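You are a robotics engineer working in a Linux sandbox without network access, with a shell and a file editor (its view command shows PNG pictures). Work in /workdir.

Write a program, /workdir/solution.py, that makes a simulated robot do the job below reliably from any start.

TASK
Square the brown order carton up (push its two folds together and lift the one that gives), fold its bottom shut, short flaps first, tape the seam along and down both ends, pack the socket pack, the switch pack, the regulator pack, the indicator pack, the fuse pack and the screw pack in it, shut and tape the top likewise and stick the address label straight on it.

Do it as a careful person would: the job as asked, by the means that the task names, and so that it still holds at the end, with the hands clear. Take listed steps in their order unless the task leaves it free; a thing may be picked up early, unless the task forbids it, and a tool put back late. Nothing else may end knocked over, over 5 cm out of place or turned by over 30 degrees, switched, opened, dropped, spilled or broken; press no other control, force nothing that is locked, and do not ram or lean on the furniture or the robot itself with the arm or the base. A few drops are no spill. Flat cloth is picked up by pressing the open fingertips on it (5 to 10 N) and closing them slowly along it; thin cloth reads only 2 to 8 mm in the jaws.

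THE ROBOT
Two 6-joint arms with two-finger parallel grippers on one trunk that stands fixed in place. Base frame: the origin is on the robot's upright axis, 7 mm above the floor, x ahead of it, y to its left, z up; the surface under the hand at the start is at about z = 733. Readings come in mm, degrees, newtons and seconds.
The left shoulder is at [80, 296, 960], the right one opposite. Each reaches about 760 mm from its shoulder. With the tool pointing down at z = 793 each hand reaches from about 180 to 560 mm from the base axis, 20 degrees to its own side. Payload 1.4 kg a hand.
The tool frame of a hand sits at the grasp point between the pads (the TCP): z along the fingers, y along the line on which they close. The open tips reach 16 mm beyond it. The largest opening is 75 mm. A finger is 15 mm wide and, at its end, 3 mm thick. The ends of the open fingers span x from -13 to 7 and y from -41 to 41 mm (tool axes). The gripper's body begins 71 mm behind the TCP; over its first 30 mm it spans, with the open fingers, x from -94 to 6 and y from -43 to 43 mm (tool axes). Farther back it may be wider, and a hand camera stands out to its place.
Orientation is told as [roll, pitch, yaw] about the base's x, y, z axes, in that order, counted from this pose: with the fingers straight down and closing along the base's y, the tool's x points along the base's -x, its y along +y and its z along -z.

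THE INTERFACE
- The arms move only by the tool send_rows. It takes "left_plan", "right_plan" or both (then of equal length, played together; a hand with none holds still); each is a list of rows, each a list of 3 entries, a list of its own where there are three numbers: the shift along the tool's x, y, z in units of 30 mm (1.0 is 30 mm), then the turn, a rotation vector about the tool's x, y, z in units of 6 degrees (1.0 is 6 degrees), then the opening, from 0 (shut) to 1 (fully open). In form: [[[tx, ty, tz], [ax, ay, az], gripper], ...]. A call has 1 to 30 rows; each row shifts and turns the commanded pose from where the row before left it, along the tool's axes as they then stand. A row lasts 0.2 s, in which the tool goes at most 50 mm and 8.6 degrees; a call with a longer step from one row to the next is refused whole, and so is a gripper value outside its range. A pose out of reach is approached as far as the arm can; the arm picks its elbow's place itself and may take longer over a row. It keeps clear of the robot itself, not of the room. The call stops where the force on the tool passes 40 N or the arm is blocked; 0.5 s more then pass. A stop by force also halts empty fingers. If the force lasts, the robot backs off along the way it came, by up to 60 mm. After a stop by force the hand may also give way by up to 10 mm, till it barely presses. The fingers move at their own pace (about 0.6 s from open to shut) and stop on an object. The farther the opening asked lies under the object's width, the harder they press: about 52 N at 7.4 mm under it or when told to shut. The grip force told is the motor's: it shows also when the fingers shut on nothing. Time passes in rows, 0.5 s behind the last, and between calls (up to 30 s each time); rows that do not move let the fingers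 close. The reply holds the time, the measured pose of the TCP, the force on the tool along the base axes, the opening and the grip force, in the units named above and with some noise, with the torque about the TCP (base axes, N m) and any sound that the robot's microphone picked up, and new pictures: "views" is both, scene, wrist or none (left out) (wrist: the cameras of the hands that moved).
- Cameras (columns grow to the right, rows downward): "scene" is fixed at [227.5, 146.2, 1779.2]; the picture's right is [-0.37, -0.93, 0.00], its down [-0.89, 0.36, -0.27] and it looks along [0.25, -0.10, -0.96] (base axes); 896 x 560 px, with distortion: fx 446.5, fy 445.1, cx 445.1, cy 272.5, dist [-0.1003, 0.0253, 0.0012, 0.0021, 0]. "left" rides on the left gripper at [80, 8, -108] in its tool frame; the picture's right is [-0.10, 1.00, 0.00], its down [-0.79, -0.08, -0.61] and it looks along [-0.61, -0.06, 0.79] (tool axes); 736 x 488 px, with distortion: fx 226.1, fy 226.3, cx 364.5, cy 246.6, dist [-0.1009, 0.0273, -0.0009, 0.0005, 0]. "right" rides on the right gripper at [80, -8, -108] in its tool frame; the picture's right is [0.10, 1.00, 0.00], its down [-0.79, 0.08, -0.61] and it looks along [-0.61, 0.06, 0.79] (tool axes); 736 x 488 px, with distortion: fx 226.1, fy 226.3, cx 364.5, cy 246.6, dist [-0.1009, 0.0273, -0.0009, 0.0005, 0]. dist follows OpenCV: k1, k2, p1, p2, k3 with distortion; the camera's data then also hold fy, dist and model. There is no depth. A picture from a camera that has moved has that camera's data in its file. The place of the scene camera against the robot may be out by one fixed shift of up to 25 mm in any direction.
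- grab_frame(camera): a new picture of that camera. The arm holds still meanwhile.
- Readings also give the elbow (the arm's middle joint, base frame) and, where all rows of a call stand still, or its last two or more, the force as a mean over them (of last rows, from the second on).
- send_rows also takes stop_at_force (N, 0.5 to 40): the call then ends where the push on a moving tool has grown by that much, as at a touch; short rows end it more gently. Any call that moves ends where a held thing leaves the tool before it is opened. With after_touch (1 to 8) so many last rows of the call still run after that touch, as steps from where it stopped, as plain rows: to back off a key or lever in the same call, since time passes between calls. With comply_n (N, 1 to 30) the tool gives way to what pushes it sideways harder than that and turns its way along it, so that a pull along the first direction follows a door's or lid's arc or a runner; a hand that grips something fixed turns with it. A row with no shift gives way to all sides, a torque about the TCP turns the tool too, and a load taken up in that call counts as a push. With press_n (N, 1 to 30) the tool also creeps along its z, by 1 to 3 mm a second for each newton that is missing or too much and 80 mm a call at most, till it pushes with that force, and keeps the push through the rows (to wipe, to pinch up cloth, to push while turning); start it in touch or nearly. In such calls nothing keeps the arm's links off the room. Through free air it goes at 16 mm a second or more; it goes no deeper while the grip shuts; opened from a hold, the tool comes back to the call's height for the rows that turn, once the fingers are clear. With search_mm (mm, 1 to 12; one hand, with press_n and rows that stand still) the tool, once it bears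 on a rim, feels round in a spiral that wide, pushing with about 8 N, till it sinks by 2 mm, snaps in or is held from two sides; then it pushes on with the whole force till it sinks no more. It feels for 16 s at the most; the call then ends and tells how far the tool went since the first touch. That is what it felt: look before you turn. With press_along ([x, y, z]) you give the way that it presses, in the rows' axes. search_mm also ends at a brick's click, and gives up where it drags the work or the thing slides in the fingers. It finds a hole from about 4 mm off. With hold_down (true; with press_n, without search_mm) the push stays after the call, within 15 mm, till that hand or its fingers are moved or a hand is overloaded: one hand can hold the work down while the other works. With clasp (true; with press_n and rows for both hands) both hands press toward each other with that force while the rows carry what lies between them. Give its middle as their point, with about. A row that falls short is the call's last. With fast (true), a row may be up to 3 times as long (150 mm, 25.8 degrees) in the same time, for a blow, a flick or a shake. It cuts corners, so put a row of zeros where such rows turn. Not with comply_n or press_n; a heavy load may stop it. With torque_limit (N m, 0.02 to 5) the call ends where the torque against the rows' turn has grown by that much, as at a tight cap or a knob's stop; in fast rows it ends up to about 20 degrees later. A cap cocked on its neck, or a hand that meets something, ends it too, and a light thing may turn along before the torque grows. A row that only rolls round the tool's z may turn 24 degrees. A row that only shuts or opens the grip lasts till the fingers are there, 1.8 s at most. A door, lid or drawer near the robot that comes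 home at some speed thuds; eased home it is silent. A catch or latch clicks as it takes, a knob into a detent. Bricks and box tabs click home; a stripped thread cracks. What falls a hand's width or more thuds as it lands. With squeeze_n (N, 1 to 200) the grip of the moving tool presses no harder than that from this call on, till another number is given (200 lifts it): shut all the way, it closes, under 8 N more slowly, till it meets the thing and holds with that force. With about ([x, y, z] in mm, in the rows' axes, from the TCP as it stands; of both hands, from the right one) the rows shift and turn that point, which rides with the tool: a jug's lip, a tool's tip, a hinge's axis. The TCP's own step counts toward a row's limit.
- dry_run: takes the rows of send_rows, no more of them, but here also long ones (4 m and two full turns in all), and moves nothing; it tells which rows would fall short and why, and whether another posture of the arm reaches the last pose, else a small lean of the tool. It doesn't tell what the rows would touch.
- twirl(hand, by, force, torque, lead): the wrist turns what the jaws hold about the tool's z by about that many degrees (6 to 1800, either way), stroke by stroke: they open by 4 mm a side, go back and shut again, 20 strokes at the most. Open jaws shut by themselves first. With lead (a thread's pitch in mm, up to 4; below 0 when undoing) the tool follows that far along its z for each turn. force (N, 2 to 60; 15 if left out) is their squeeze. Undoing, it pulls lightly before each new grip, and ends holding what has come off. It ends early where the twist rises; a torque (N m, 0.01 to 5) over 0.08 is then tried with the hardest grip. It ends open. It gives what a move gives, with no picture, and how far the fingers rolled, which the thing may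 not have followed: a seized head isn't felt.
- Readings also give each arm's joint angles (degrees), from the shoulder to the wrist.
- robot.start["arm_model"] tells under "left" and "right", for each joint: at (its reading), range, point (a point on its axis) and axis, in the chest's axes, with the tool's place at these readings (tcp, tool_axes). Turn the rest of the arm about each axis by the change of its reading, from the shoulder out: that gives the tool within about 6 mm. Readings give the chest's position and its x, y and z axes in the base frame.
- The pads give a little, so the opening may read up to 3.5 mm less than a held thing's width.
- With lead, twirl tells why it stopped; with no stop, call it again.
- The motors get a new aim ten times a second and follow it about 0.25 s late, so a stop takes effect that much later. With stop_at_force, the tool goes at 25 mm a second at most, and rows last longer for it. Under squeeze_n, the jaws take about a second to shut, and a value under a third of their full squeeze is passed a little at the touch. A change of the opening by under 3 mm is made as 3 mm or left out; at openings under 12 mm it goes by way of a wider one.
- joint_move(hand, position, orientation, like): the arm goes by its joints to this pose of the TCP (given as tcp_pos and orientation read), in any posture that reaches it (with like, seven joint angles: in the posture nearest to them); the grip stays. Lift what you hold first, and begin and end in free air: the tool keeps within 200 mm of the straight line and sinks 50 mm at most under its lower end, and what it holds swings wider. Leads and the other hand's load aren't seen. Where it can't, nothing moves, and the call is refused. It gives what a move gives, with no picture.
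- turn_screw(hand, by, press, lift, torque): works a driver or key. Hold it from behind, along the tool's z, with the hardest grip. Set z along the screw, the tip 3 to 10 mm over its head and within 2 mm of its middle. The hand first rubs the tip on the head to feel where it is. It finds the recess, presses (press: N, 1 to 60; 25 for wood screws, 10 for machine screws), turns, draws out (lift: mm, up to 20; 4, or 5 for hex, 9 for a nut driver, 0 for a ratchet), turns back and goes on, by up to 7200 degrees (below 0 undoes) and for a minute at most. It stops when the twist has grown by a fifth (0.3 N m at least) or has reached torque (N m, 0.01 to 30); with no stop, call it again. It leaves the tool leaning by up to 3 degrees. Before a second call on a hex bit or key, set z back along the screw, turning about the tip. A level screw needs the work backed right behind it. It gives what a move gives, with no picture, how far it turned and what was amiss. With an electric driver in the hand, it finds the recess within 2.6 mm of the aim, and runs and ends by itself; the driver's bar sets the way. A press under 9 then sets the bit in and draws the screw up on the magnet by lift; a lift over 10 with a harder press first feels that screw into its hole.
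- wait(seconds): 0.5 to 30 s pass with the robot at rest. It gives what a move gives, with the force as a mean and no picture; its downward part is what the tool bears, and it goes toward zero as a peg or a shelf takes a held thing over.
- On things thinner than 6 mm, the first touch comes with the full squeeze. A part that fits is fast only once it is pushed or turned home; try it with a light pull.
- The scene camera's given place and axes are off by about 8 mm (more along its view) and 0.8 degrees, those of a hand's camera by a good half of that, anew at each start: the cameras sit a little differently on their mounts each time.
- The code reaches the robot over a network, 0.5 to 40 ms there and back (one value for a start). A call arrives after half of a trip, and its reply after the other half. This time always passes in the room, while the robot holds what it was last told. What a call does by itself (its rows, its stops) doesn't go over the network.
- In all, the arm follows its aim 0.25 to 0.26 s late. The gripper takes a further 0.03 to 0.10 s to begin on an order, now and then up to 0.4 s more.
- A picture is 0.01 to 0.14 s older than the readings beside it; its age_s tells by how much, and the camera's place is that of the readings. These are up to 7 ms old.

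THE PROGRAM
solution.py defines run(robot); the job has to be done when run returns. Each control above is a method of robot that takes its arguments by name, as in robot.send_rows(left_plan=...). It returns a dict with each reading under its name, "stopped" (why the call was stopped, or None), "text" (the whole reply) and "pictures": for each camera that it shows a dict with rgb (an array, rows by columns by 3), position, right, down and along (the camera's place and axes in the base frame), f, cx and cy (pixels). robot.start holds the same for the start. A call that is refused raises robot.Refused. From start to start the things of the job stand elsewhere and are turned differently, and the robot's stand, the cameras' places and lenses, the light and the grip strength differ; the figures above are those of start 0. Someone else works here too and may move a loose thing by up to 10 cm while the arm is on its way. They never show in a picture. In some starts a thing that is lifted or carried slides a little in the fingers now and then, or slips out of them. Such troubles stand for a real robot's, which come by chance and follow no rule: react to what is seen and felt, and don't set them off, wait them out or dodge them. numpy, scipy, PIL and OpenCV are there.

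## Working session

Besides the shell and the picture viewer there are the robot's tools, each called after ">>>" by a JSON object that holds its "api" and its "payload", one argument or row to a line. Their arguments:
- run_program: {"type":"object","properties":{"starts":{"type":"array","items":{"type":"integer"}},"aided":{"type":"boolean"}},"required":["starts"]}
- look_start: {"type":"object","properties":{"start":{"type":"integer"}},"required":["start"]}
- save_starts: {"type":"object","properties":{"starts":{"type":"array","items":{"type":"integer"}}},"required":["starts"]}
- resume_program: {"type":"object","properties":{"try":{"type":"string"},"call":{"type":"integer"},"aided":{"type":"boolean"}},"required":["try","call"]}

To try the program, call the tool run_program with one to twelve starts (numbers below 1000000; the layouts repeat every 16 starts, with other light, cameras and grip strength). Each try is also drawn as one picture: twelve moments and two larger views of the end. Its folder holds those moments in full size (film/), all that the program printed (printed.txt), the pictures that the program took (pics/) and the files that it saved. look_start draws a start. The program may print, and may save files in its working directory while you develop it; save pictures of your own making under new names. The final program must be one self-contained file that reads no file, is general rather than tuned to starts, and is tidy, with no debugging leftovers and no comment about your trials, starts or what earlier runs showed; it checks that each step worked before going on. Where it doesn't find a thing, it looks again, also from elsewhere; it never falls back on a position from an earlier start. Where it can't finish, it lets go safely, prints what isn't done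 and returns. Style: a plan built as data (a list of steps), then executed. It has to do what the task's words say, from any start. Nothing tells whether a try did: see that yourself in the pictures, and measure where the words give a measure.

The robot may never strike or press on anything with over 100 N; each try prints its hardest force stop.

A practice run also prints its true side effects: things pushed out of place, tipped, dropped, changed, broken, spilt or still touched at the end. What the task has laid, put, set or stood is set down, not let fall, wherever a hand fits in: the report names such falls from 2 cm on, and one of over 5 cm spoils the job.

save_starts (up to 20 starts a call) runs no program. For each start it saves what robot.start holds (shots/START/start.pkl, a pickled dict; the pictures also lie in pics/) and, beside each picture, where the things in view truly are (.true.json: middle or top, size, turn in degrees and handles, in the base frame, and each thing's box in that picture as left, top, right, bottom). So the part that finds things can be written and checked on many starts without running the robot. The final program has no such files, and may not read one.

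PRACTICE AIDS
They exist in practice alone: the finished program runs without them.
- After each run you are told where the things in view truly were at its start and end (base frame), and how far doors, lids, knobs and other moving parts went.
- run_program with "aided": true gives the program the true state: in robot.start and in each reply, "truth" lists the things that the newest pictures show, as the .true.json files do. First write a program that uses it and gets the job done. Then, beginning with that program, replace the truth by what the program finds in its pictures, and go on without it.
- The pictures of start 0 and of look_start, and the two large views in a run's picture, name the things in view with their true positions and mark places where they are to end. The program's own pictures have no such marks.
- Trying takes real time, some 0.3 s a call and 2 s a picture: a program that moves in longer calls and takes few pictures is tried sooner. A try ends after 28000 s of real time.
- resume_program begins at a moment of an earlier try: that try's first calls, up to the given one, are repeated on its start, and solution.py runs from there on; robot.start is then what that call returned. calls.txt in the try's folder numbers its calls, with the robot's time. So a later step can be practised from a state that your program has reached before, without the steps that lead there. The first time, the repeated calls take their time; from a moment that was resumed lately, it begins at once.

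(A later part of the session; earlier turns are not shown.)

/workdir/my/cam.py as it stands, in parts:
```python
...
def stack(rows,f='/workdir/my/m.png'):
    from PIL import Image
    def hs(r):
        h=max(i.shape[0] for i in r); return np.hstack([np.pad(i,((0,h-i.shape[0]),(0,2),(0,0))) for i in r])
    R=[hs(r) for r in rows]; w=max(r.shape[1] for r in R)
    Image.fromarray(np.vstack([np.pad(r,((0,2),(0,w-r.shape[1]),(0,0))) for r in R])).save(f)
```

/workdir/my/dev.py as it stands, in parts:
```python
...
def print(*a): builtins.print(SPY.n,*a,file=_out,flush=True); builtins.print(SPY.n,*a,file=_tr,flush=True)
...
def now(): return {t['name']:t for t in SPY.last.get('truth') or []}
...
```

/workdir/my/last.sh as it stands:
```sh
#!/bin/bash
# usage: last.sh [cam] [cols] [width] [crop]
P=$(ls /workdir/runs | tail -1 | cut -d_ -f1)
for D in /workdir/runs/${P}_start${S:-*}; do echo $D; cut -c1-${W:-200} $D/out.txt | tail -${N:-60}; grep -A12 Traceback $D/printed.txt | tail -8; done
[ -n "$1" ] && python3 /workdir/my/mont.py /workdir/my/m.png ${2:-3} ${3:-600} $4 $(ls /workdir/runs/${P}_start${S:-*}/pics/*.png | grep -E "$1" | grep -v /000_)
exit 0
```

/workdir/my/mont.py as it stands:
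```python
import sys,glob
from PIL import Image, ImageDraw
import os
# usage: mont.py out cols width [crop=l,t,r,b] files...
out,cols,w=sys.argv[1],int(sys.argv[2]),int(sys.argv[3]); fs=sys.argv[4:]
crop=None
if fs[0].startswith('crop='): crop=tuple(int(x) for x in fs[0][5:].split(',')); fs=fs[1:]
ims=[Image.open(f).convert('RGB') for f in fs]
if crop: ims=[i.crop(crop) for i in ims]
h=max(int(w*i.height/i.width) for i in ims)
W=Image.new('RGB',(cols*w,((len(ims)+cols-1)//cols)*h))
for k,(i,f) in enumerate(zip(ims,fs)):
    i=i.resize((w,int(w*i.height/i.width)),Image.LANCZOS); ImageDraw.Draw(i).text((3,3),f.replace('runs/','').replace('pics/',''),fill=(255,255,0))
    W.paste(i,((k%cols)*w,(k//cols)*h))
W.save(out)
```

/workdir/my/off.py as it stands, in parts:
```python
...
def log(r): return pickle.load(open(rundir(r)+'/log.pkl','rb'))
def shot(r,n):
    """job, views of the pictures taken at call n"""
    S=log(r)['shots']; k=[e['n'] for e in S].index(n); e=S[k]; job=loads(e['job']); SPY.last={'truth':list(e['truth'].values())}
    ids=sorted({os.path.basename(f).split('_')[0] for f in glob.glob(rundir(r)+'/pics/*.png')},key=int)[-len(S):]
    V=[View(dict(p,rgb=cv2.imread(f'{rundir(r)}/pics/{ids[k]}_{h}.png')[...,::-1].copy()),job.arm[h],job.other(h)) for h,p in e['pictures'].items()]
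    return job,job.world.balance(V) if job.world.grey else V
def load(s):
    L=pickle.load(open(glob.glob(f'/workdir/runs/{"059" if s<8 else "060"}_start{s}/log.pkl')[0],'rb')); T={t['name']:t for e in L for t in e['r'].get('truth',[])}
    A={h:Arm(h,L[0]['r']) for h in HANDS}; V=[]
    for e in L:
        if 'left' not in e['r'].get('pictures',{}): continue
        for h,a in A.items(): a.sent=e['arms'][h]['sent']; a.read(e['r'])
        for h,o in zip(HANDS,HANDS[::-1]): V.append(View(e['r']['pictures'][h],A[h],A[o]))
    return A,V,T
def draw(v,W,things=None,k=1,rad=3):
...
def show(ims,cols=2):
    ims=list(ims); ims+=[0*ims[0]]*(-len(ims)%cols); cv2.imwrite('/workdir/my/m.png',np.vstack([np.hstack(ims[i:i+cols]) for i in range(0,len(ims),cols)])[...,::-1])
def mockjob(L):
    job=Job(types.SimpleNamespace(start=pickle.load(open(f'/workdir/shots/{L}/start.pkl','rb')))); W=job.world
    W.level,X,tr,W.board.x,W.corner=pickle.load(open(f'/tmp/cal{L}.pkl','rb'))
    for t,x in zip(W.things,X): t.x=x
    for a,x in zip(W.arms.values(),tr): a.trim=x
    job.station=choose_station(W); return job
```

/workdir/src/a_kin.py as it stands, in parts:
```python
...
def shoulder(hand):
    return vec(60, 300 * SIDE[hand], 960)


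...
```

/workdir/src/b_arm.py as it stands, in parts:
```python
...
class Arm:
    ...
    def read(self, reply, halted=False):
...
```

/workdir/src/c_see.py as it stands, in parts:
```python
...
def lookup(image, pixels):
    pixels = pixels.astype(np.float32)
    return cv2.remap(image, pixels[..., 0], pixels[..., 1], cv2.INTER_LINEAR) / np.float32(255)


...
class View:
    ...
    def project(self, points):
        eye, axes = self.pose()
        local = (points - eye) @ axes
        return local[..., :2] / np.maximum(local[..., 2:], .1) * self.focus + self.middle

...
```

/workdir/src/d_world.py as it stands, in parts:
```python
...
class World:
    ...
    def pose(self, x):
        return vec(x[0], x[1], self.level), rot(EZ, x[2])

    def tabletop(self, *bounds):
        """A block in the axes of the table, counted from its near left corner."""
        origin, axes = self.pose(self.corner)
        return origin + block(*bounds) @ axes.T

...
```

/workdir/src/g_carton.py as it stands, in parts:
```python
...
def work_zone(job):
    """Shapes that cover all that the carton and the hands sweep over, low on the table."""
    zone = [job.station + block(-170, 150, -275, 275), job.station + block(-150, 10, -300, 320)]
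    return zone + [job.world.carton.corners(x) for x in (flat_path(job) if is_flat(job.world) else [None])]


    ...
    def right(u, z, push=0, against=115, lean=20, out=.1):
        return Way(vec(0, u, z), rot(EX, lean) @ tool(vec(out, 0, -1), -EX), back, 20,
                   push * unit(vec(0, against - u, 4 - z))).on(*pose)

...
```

```bash
cd /workdir/my && W=170 N=75 ./last.sh
```

```text
/workdir/runs/061_start0
0 == 0 survey the table t0 real 0
29   gauge [5 6 1 4] corner [254 672 -2] station [425 0 0] [0 -1 -0] [2 1 0] [-0 0 -1] [0 1 -0] [-0 -0 0] [1 6 88] [-0 -0 0] [0 -0 1] [-1 -1 -0]
29 == 1 move the tape gun aside t48 real 79
29   park [574 -381 -87]
36    see tape [2 0 0] d [2 0 0] 0.32 held err [-4 -3 6] 
41    see tape [574 -382 -88] d [-0 -0 -0] 0.23 err [-3 1 1] 
43 == 2 move the packs aside t97 real 109
43   stage switch pack [335 284 19] [557 406 12]
54   stage regulator pack [340 200 176] [535 512 -66]
56    see regulator [338 192 -92] d [-2 -8 -268] 0.39 err [-1 -2 -0] 
56 move the packs aside: the regulator pack lies elsewhere now
66    see carton [377 19 -8 2] d [-0 0 -0] 0.82 err [0 -1 -0] 
66   stage regulator pack [342 192 -93] [535 512 -66]
68    see regulator [335 193 -90] d [-6 1 3] 0.33 err [-4 -1 2] 
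73    see regulator [8 -7 -1] d [8 -7 -1] 0.56 held err [1 5 -2] 
77   stage fuse pack [545 173 13] [452 584 36]
88 == 3 slide the flat carton to the middle t184 real 163
90    see carton [377 18 -8 2] d [-0 -0 -0] 0.79  lw2
95    see carton [424 69 2 2] d [-1 -1 2] 0.79 err [1 -1 -0] lw2
95 == 4 bring the packs within reach t202 real 174
95   stage socket pack [686 291 1] [458 477 24]
100   >> ['stopped in row 5 (left hand): the held thing left the tool; the commanded pose is now the measured one']
100 bring the packs within reach: stopped in row 5 (left hand): the held thing left the tool; the commanded pose is now the measured one
110    see carton [423 69 2 2] d [-0 1 0] 0.79 err [1 -1 -0] 
110    see socket [653 290 -17] d [-20 1 -18] 0.86 err [2 0 -1] 
110    see regulator [530 515 -60] d [-5 1 5] 0.46 err [2 3 8] 
110   stage socket pack [653 290 -17] [447 472 -66]
117    see socket [-8 -6 4] d [-8 -6 4] 0.48 held err [5 -0 -3] 
121 == 5 square the carton up t250 real 206
123    see carton [423 69 2 2] d [0 -0 -0] 0.80 err [1 -1 -0] lw2
128    push 9 368.7 369.1 lw2
129    push 12 368.7 369.4 lw2
130    push 15 368.7 369.9 lw3
131    push 18 368.7 359.5 lw29
139    over 105 lw102
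140    over 115 lw112
141    over 125 lw122
142    over 135 lw134
143    over 142 lw135
144    over 125 lw116
145    over 110 lw99
146    over 95 lw83
149    see carton [437 38 -0 81] d [11 33 -2] 0.79 err [-0 0 -0] lw81
149 == 6 stand the carton bottom up t293 real 240
149   !route left 4 (0, 7, 1) [62, -1] [438 179 827]
151    span 226 lw89
156    see carton [364 45 -12 60 68 38 60 22] d [-61 45 -12] 0.15 err [-101 -56 -24] lw52
162    see carton [361 31 2 70 62 49 -53 15] d [-64 31 2] 0.24  
162 stand the carton bottom up: the carton is nowhere to be seen
172    see carton [383 46 -25 73 60 61 87 84] d [-42 46 -25] 0.16  
172    see regulator [530 514 -58] d [0 -1 2] 0.43 err [2 3 10] 
172 == end t344 real 273
/workdir/runs/061_start10
0 == 0 survey the table t0 real 0
29   gauge [7 3 0 4] corner [359 716 -4] station [425 0 0] [-0 -0 0] [1 0 1] [-0 -2 0] [0 0 0] [-0 0 -0] [1 0 -1] [0 0 1] [1 -0 0] [-1 0 1]
29 == 1 move the tape gun aside t48 real 77
29   park [464 -627 -117]
31    see tape [507 -301 3] d [1 0 -0] 0.33 err [2 0 1] 
37    see tape [0 0 0] d [0 0 0] 0.00 held err [13 -6 41] 
38 move the tape gun aside: the tape gun has slipped
43    see tape [0 0 0] d [0 0 0] 0.00 held err [17 4 31] 
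55    see carton [495 72 2 2] d [-0 0 -0] 0.82 err [-0 -0 -0] 
55    see tape [527 -309 4] d [-32 -7 0] 0.76  
55   park [464 -627 -117]
57    see tape [528 -308 4] d [1 1 -0] 0.31 err [2 1 0] 
63    see tape [0 0 0] d [0 0 0] 0.00 held err [13 -6 42] 
64 move the tape gun aside: the tape gun has slipped
69    see tape [0 0 0] d [0 0 0] 0.00 held err [18 3 33] 
81    see carton [496 72 2 2] d [0 -0 -0] 0.81 err [-0 -0 -0] 
81    see tape [548 -317 4] d [-35 -5 -0] 0.75  
81 FAILED
81 == end t175 real 172
/workdir/runs/061_start13
0 == 0 survey the table t0 real 0
29   gauge [3 6 1 4] corner [245 755 3] station [425 47 0] [0 -0 -0] [2 1 1] [-0 -1 0] [-0 1 -0] [0 -0 -0] [-0 0 0] [-0 1 1] [1 0 1] [-1 -0 1]
29 == 1 move the tape gun aside t48 real 79
29   park [535 -512 -102]
31    see tape [471 -202 3] d [1 1 0] 0.33 err [2 2 1] 
37    see tape [1 1 -3] d [1 1 -3] 0.12 held err [16 -5 7] 
40   >> ['stopped in row 1 (right hand): the force on the tool passed its limit at 141 N (the readings are from after the stop); the commanded pose is now the m']
40 move the tape gun aside: stopped in row 1 (right hand): the force on the tool passed its limit at 141 N (the readings are from after the stop); the commanded pose is n
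50    see carton [490 127 22 2] d [-1 1 -0] 0.83 err [-1 -0 -1] 
50    see tape [579 -447 -128] d [31 -52 -28] 0.58  
50   park [524 -507 -114]
53    see tape [571 -468 -130] d [-8 -21 -3] 0.41 err [-11 -25 -1] 
53 move the tape gun aside: the tape gun lies elsewhere now
63    see carton [490 127 22 2] d [0 -0 -0] 0.82 err [-1 -0 -1] 
63    see tape [579 -447 -128] d [8 21 3] 0.67  
63 FAILED
63 == end t139 real 139
/workdir/runs/061_start7
0 == 0 survey the table t0 real 0
29   gauge [-7 3 0 6] corner [88 697 7] station [425 37 0] [0 0 0] [1 3 0] [-0 0 -1] [-0 -1 0] [-0 -0 0] [0 -1 2] [0 0 -0] [0 1 0] [-0 -0 1]
29 == 1 move the tape gun aside t48 real 80
29   park [545 -486 -99]
36    see tape [-4 -9 4] d [-4 -9 4] 0.01 held err [2 1 3] 
39   >> ['stopped in row 1 (right hand): the force on the tool passed its limit at 40 N (the readings are from after the stop); the commanded pose is now the me']
39 move the tape gun aside: stopped in row 1 (right hand): the force on the tool passed its limit at 40 N (the readings are from after the stop); the commanded pose is no
41   >> ['stopped in row 3 (right hand): the held thing left the tool; the commanded pose is now the measured one']
41 letting go: stopped in row 3 (right hand): the held thing left the tool; the commanded pose is now the measured one
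41 move the tape gun aside: there is no free place for the tape gun
51    see carton [307 151 35 2] d [-1 2 -0] 0.78 err [-0 1 0] 
51    see tape [460 -599 39] d [-109 -247 134] 0.09 err [-114 -228 -26] 
51 FAILED
51 == end t113 real 123
```

```bash
cd /workdir && sed -n 30,42p runs/061_start13/calls.txt | cut -c1-200; ls runs/061_start13/pics | grep png | tr '\n' ' ' | cut -c1-1500; ls runs/061_start13/film; cat > my/t1.py <<'E'
exec(open('/workdir/my/off.py').read())
ims=[]
for r,n in (('061_start13',31),('061_start13',37),('061_start10',37),('061_start7',36),('061_start0',36),('061_start0',41)):
    job,V=shot(r,n); ims.append(draw(V[0],job.world,[job.world.gun])); print(r,n,job.right.width,job.world.gun.grasp.R.round(2)[:,2] if job.world.gun.grasp else '', now().get('red tape gun'))
show(ims)
E
python3 my/t1.py | cut -c1-400
```

```text
30 74.3 s send_rows
31 75.1 s send_rows
32 77.4 s send_rows
33 79.3 s send_rows
34 81.1 s send_rows
35 87.7 s send_rows
36 88.4 s send_rows
37 89.2 s send_rows
38 91.6 s send_rows
39 92.4 s send_rows
40 93.3 s send_rows
41 94.0 s send_rows
42 95.4 s send_rows
000_left.png 000_right.png 000_scene.png 004_left.png 004_right.png 006_left.png 006_right.png 009_left.png 009_right.png 011_left.png 011_right.png 014_left.png 014_right.png 016_left.png 016_right.png 019_left.png 019_right.png 021_left.png 021_right.png 024_left.png 024_right.png 026_left.png 026_right.png 029_left.png 029_right.png 031_left.png 031_right.png 034_left.png 034_right.png 036_left.png 036_right.png 039_right.png 047_right.png 056_left.png 056_right.png 058_left.png 058_right.png 061_left.png 061_right.png 063_left.png 063_right.png 067_right.png 072_left.png 072_right.png 074_left.png 074_right.png 077_left.png 077_right.png 079_left.png 079_right.png 
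00_0s.png
01_13s.png
02_19s.png
03_32s.png
04_39s.png
05_74s.png
06_81s.png
07_93s.png
08_100s.png
09_119s.png
10_129s.png
11_140s.png
061_start13 31 55.9  {'name': 'red tape gun', 'centre': [555.0, -188.0, 773.0], 'size': [307.0, 125.0, 58.0], 'yaw': 2.0, 'tilt': 0, 'foot_top_z': [744.0, 802.0], 'handles': [[463.0, -209.0, 773.0]]}
061_start13 37 21.9 [0 0 -1] {'name': 'red tape gun', 'centre': [552.0, -493.0, 825.0], 'size': [307.0, 125.0, 58.0], 'yaw': -100.0, 'tilt': 15, 'foot_top_z': [757.0, 893.0], 'handles': [[551.0, -401.0, 849.0]]}
061_start10 37 22.9 [0 0 -1] {'name': 'red tape gun', 'centre': [481.0, -621.0, 859.0], 'size': [307.0, 125.0, 58.0], 'yaw': -118.0, 'tilt': 45, 'foot_top_z': [729.0, 988.0], 'handles': [[496.0, -554.0, 925.0]]}
061_start7 36 21.8 [0 0 -1] {'name': 'red tape gun', 'centre': [573.0, -446.0, 819.0], 'size': [307.0, 125.0, 58.0], 'yaw': -97.0, 'tilt': 25, 'foot_top_z': [727.0, 910.0], 'handles': [[566.0, -360.0, 858.0]]}
061_start0 36 21.8 [1 0 -1] {'name': 'red tape gun', 'centre': [586.0, -470.0, 823.0], 'size': [307.0, 125.0, 58.0], 'yaw': -88.0, 'tilt': 1, 'foot_top_z': [792.0, 854.0], 'handles': [[566.0, -377.0, 822.0]]}
061_start0 41 39.8 [1 0 -1] {'name': 'red tape gun', 'centre': [586.0, -484.0, 762.0], 'size': [307.0, 125.0, 58.0], 'yaw': -89.0, 'tilt': 0, 'foot_top_z': [733.0, 791.0], 'handles': [[566.0, -391.0, 762.0]]}
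```

View /workdir/my/m.png

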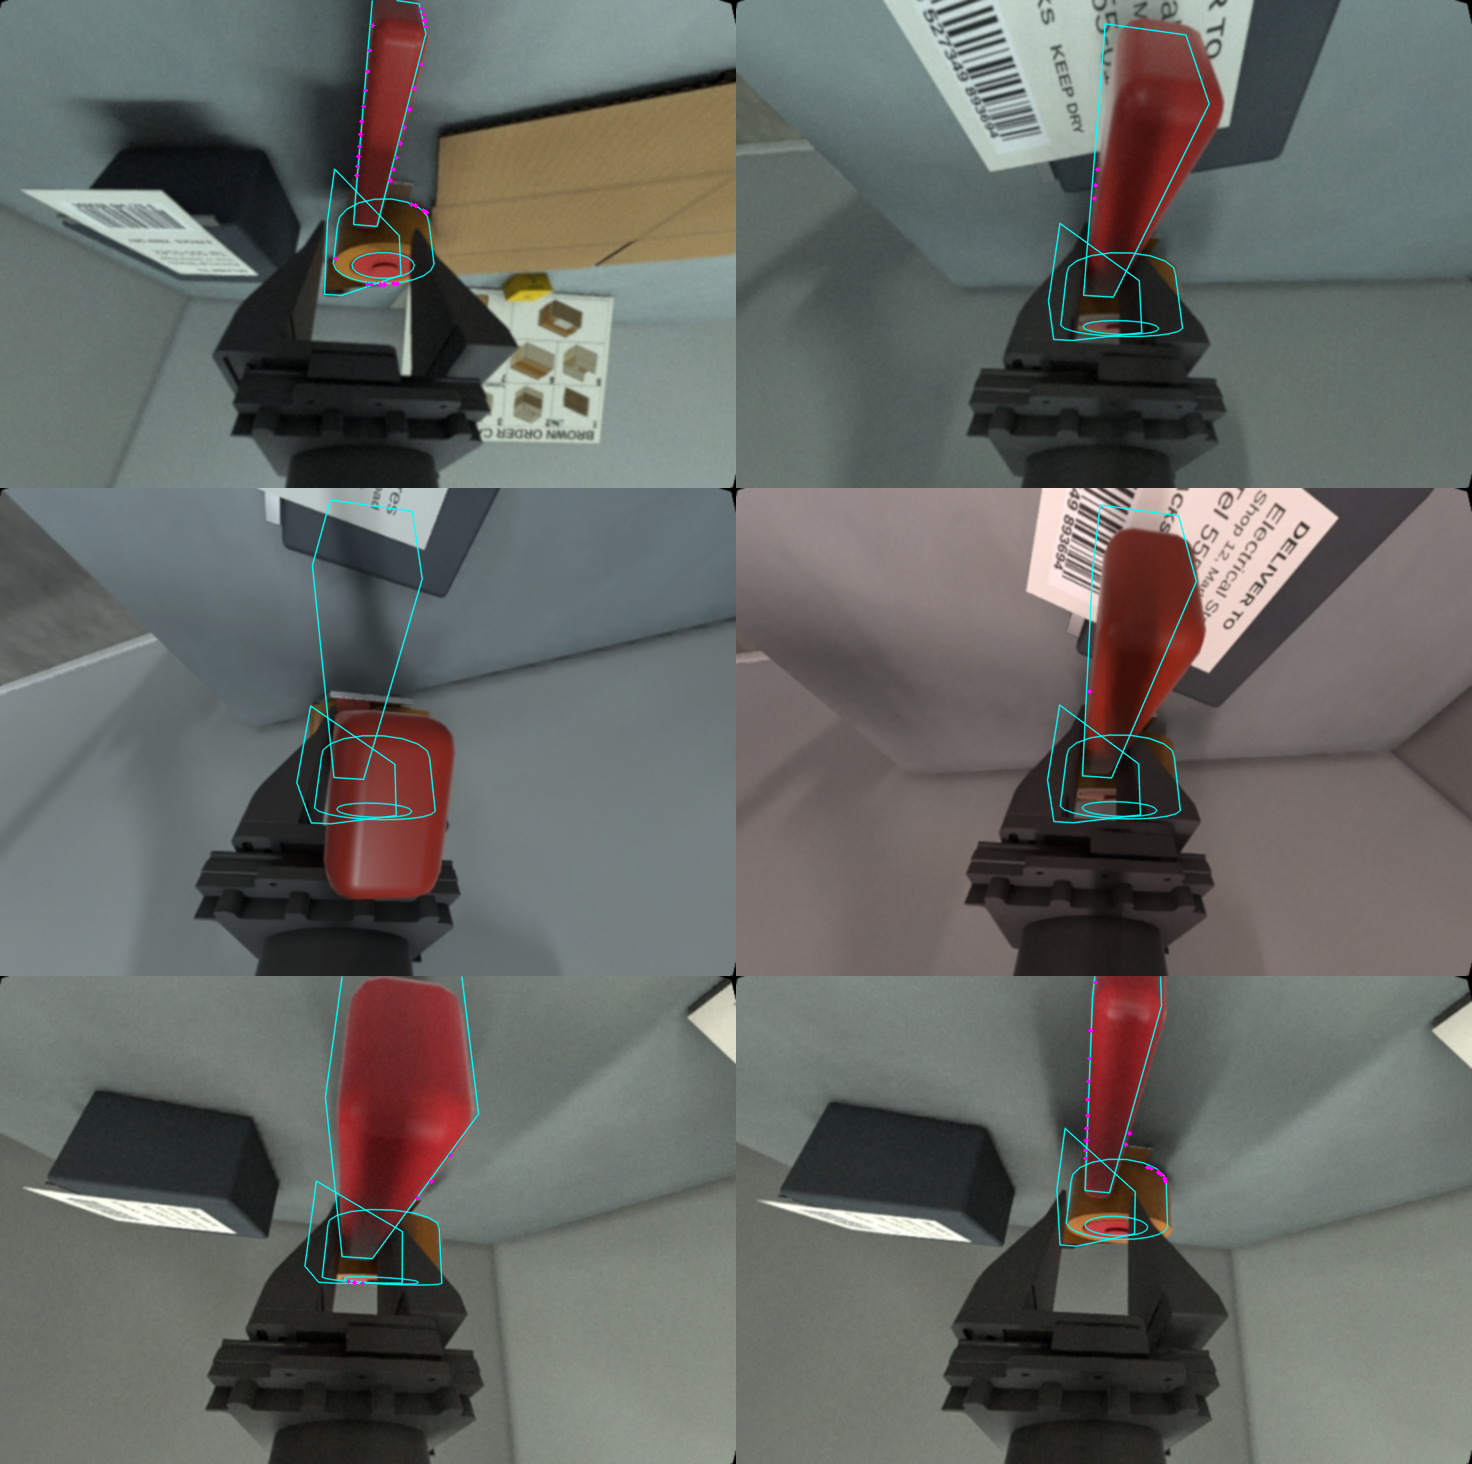

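```bash
cd /workdir && python3 -c "
from PIL import Image
print(Image.open('runs/061_start13/film/07_93s.png').size)"; ls runs/061_start7/film runs/061_start10/film | tr '\n' ' '; python3 my/mont.py my/m.png 2 800 runs/061_start13/film/06_81s.png runs/061_start13/film/07_93s.png; grep -n "gun" my/old/v1/*.py | grep -i -E "grasp|way|grip" | head -20 | cut -c1-220
```

```text
(640, 400)
runs/061_start10/film: 00_0s.png 01_13s.png 02_27s.png 03_39s.png 04_74s.png 05_87s.png 06_93s.png 07_107s.png 08_119s.png 09_140s.png 10_162s.png 11_176s.png  runs/061_start7/film: 00_0s.png 01_6s.png 02_20s.png 03_27s.png 04_33s.png 05_40s.png 06_74s.png 07_81s.png 08_88s.png 09_93s.png 10_109s.png 11_113s.png my/old/v1/an8.py:3:G=[e for e in L if e['tag']=='gun']; P=[e for e in L if e['tag']=='grip']
my/old/v1/e16.py:30:    b.swing(right=w.but(vec(-10,0,70),R=rot(EY,-15)@w.R,grip=.8)); b.move(20,right=w); b.jaws(right=0); b.pic('right'); b.truth('gun')
my/old/v1/e17.py:26:    b.swing(right=w.but(vec(-10,0,70),R=rot(EY,-15)@w.R,grip=.8)); b.move(20,right=w); b.jaws(right=0); b.pic('right'); b.truth('gun')
my/old/v1/e28.py:26:    b.swing(right=b.jway('right',[-20,10,95,10,60,0]),left=b.jway('left',[-20,10,90,80,90,0])); b.swing(right=GW(-90,60,30)); regun(b)
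my/old/v1/e29.py:33:    b.swing(25,4,right=b.jway('right',[-30,10,90,10,60,0])); b.swing(25,4,right=GW(-200,0,5)); regun(b); b.pic()
```

View /workdir/my/m.png

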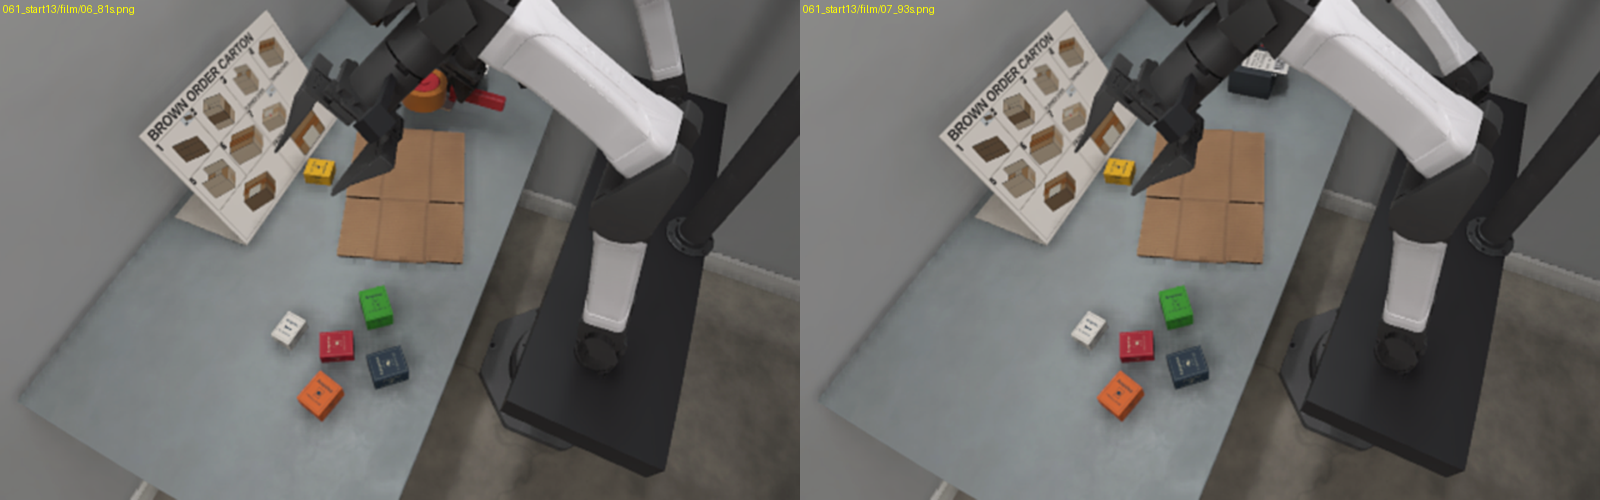

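```bash
cd /workdir && python3 my/mont.py my/m.png 4 470 $(for i in $(seq 0 15); do ls shots/$i/pics/*scene.png; done)
```

```text
(no output)
```

View /workdir/my/m.png

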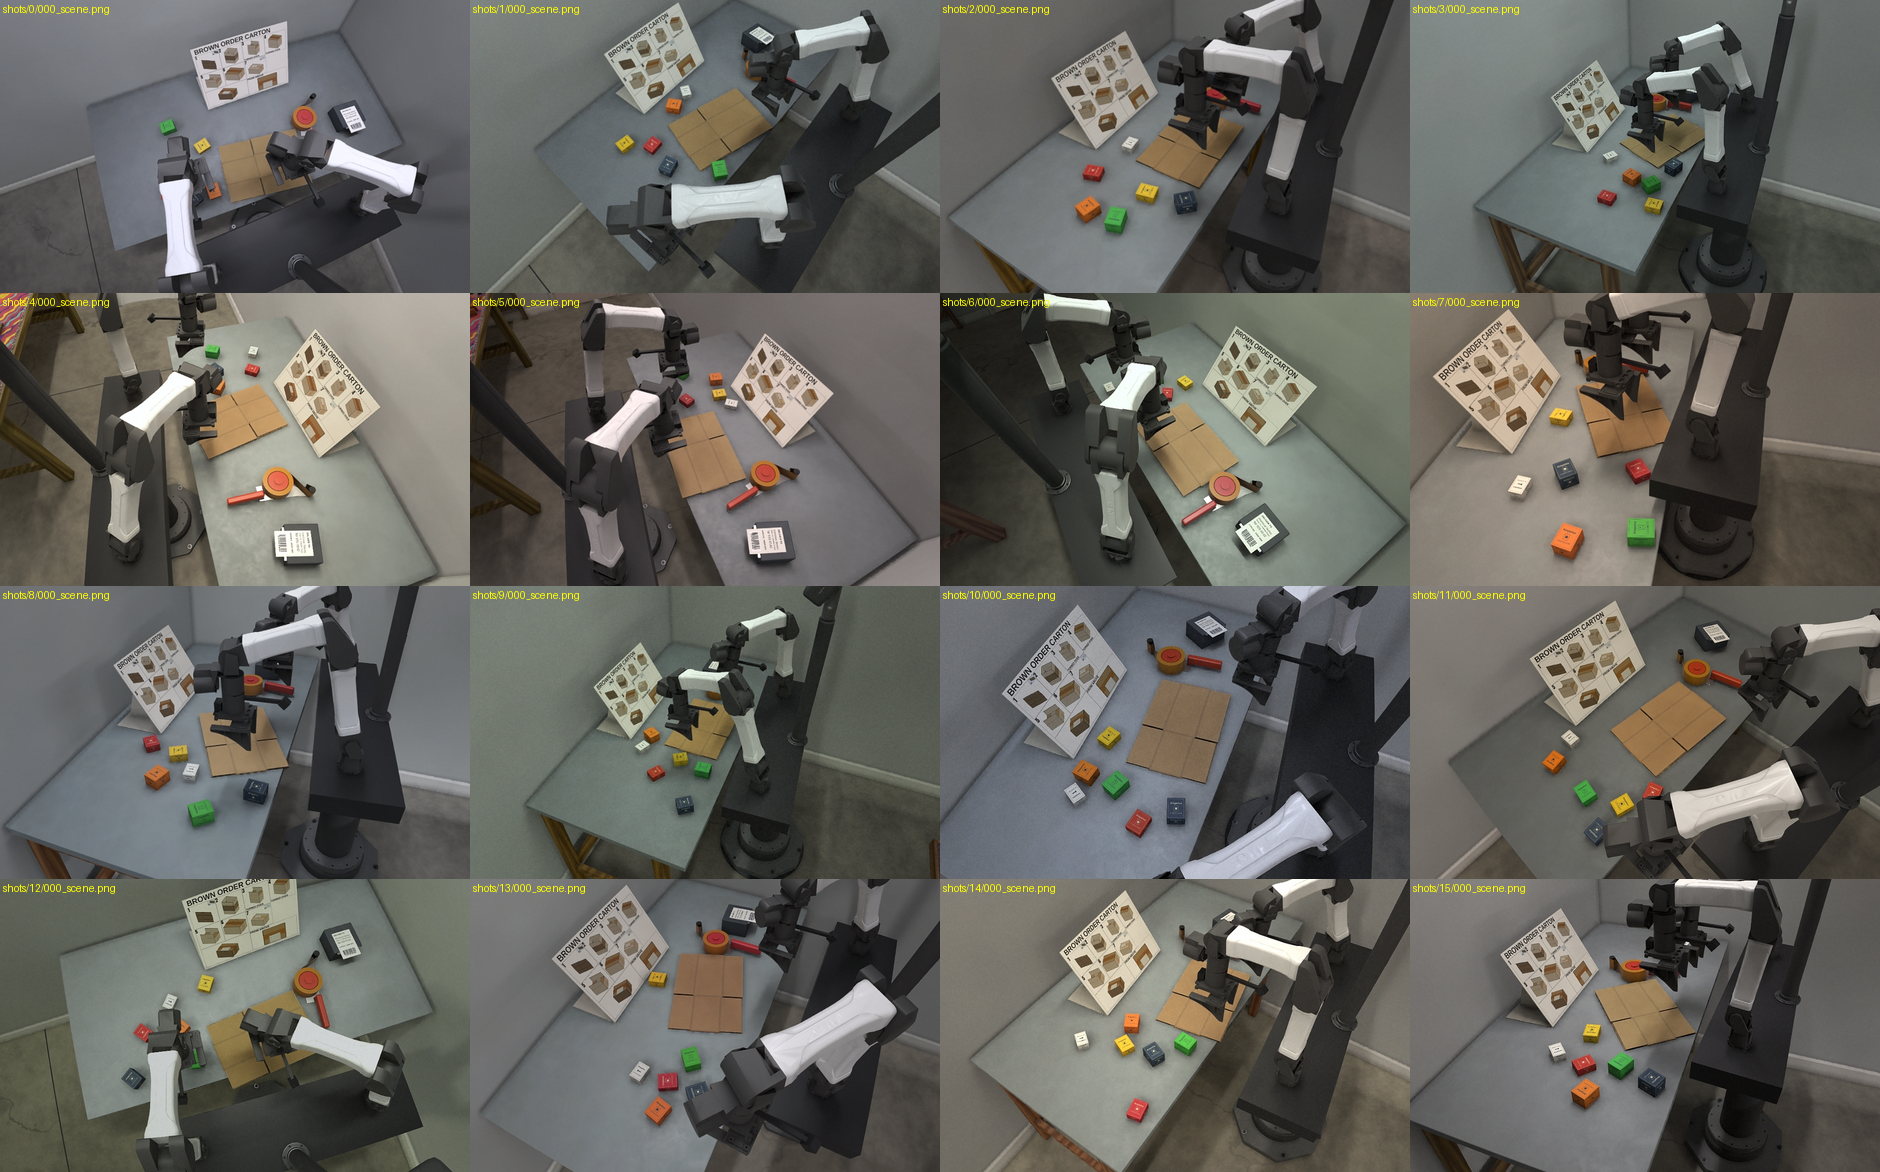

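```bash
cd /workdir && cat my/t4.py; cat > my/t1.py <<'E'
exec(open('/workdir/my/off.py').read())
ims=[]
for s in range(16):
    A,V,T=load(s); job=mockjob(s); W=job.world
    for h in A: A[h].trim=job.arm[h].trim
    G=np.stack(np.meshgrid(np.arange(1150,100,-3.5),np.arange(800,-850,-3.5),[W.level],indexing='ij'),-1)[:,:,0]
    S=[]
    for v in V:
        p=v.project(G); c=lookup(v.rgb,p); f=lookup(v.free,p); c=c/np.median(c[f>.5],0)*.5 if (f>.5).sum()>100 else c; c[f<.5]=np.nan; S.append(c)
    im=np.clip(np.nan_to_num(np.nanmedian(S,0))*255,0,255).astype(np.uint8)
    px=lambda P:np.column_stack([(800-P[:,1])/3.5,(1150-P[:,0])/3.5]).astype(np.int32)
    cv2.polylines(im,[px(W.tabletop(0,700,-1400,0)[0])],True,(0,255,255),1)
    cv2.polylines(im,[px(work_zone(job)[0][0])],True,(255,0,255),1)
    for r in (220,530): cv2.circle(im,tuple(px(shoulder('right')[None])[0].tolist()),int(r/3.5),(255,255,0),1)
    cv2.putText(im,str(s),(5,20),0,.7,(255,255,0),2); ims.append(im)
show(ims,4)
E
python3 my/t1.py 2>&1 | grep -v -i warn | tail -3
```

```text
from off import *
import off
for s in map(int,sys.argv[1:]):
    t0=time.time(); A,V,T=load(s); W=World(A); fits,r=W.survey(V); W.gauge=gauge(W,T)
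    print(s,'%ds'%(time.time()-t0),W.gauge,*[terr(t,T)[4:] for t in W.things],W.board.x,W.corner)
    pickle.dump((W.level,[t.x for t in W.things],[a.trim for a in A.values()],W.board.x,W.corner),open(f'/tmp/cal{s}.pkl','wb'))
```

View /workdir/my/m.png

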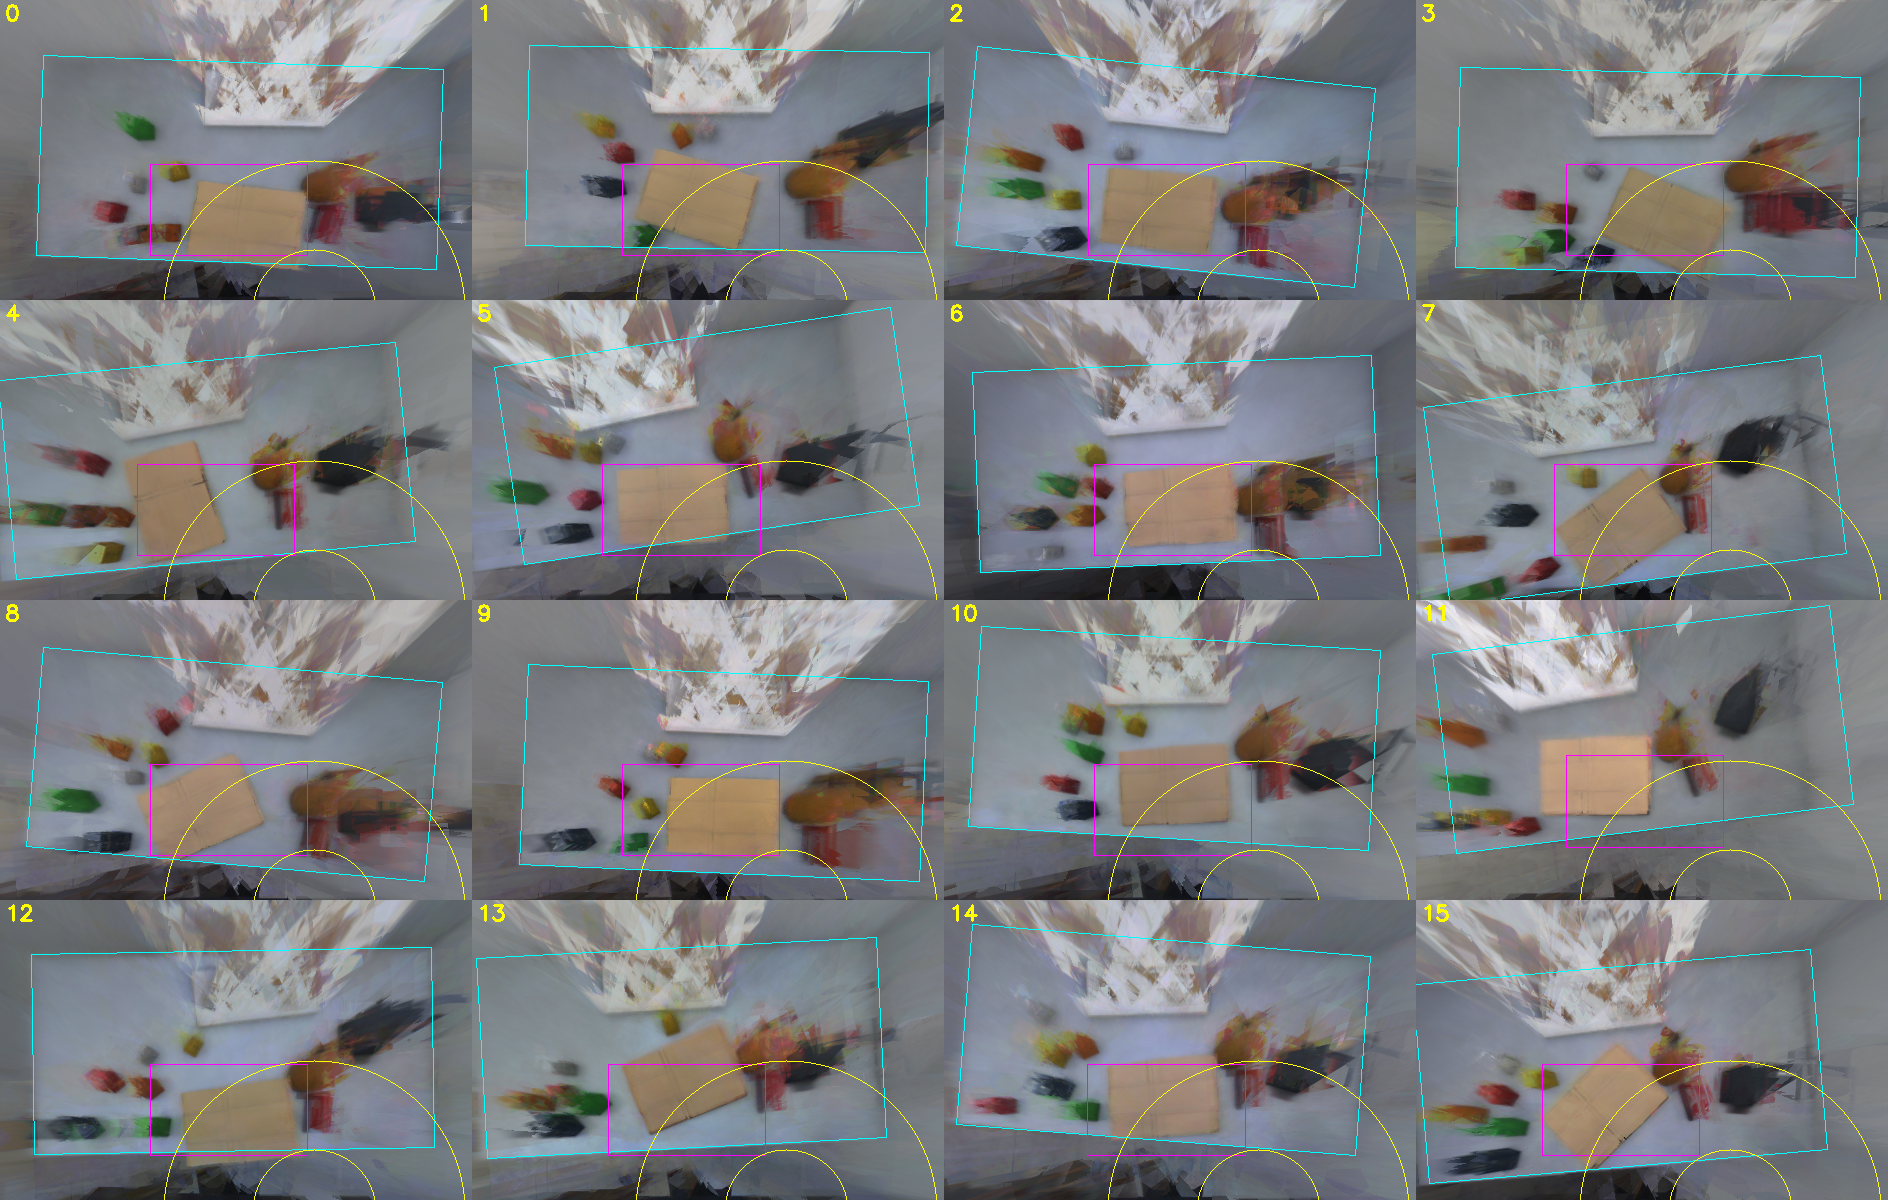

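```bash
cd /workdir && cat > my/t1.py <<'E'
exec(open('/workdir/my/off.py').read())
ims=[]
for s in range(16):
    A,V,T=load(s); job=mockjob(s); W=job.world
    for h in A: A[h].trim=job.arm[h].trim
    o,ax=W.pose(W.corner); b=(W.board.pose()[0]-o)@ax
    print(s,b[:2],round(W.board.x[2]-W.corner[2]),(W.feeder.pose()[0]-o)@ax-b*(0,1,0),end=' | ')
    G=o+np.stack(np.meshgrid(np.arange(650,0,-12.),b[1]+np.arange(900,-900,-1.),[0],indexing='ij'),-1)[:,:,0]@ax.T
    S=[]
    for v in V:
        p=v.project(G); c=np.log(lookup(v.rgb,p).mean(-1)+.02); f=lookup(v.free,p); c[f<.5]=np.nan; S.append(c[:,8:]-c[:,:-8])
    d=np.nan_to_num(np.nanmedian(S,0)); d=np.vstack([d,np.tile(np.clip(d,-.1,.1).mean(0)*2,(10,1)),d[:2]*0-1])
    im=np.dstack([np.clip(128+d*900,0,255).astype(np.uint8)]*3).copy()
    im[:8,196]=im[:8,1596]=(255,0,0)
    cv2.putText(im,str(s),(5,20),0,.7,(255,255,0),2); ims.append(np.hstack([im[:,:450],im[:,-450:]]))
show(ims,2)
E
python3 my/t1.py 2>&1 | grep -v -i warn | tail -3
```

```text
0 [473 -784] 2 [187 -379 0] | 1 [466 -644] 1 [324 -483 0] | 2 [477 -685] 0 [269 -432 0] | 3 [467 -683] 4 [194 -452 0] | 4 [454 -635] 4 [249 -486 0] | 5 [436 -471] 4 [165 -505 0] | 6 [459 -672] 4 [199 -452 0] | 7 [470 -579] 2 [370 -467 0] | 8 [460 -747] 2 [176 -389 0] | 9 [477 -692] 0 [273 -431 0] | 10 [455 -666] 4 [246 -494 0] | 11 [464 -486] 2 [334 -521 0] | 12 [448 -782] 5 [349 -344 0] | 13 [473 -644] 0 [238 -458 0] | 14 [422 -638] 8 [235 -488 0] | 15 [473 -653] 1 [211 -443 0] | 
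```

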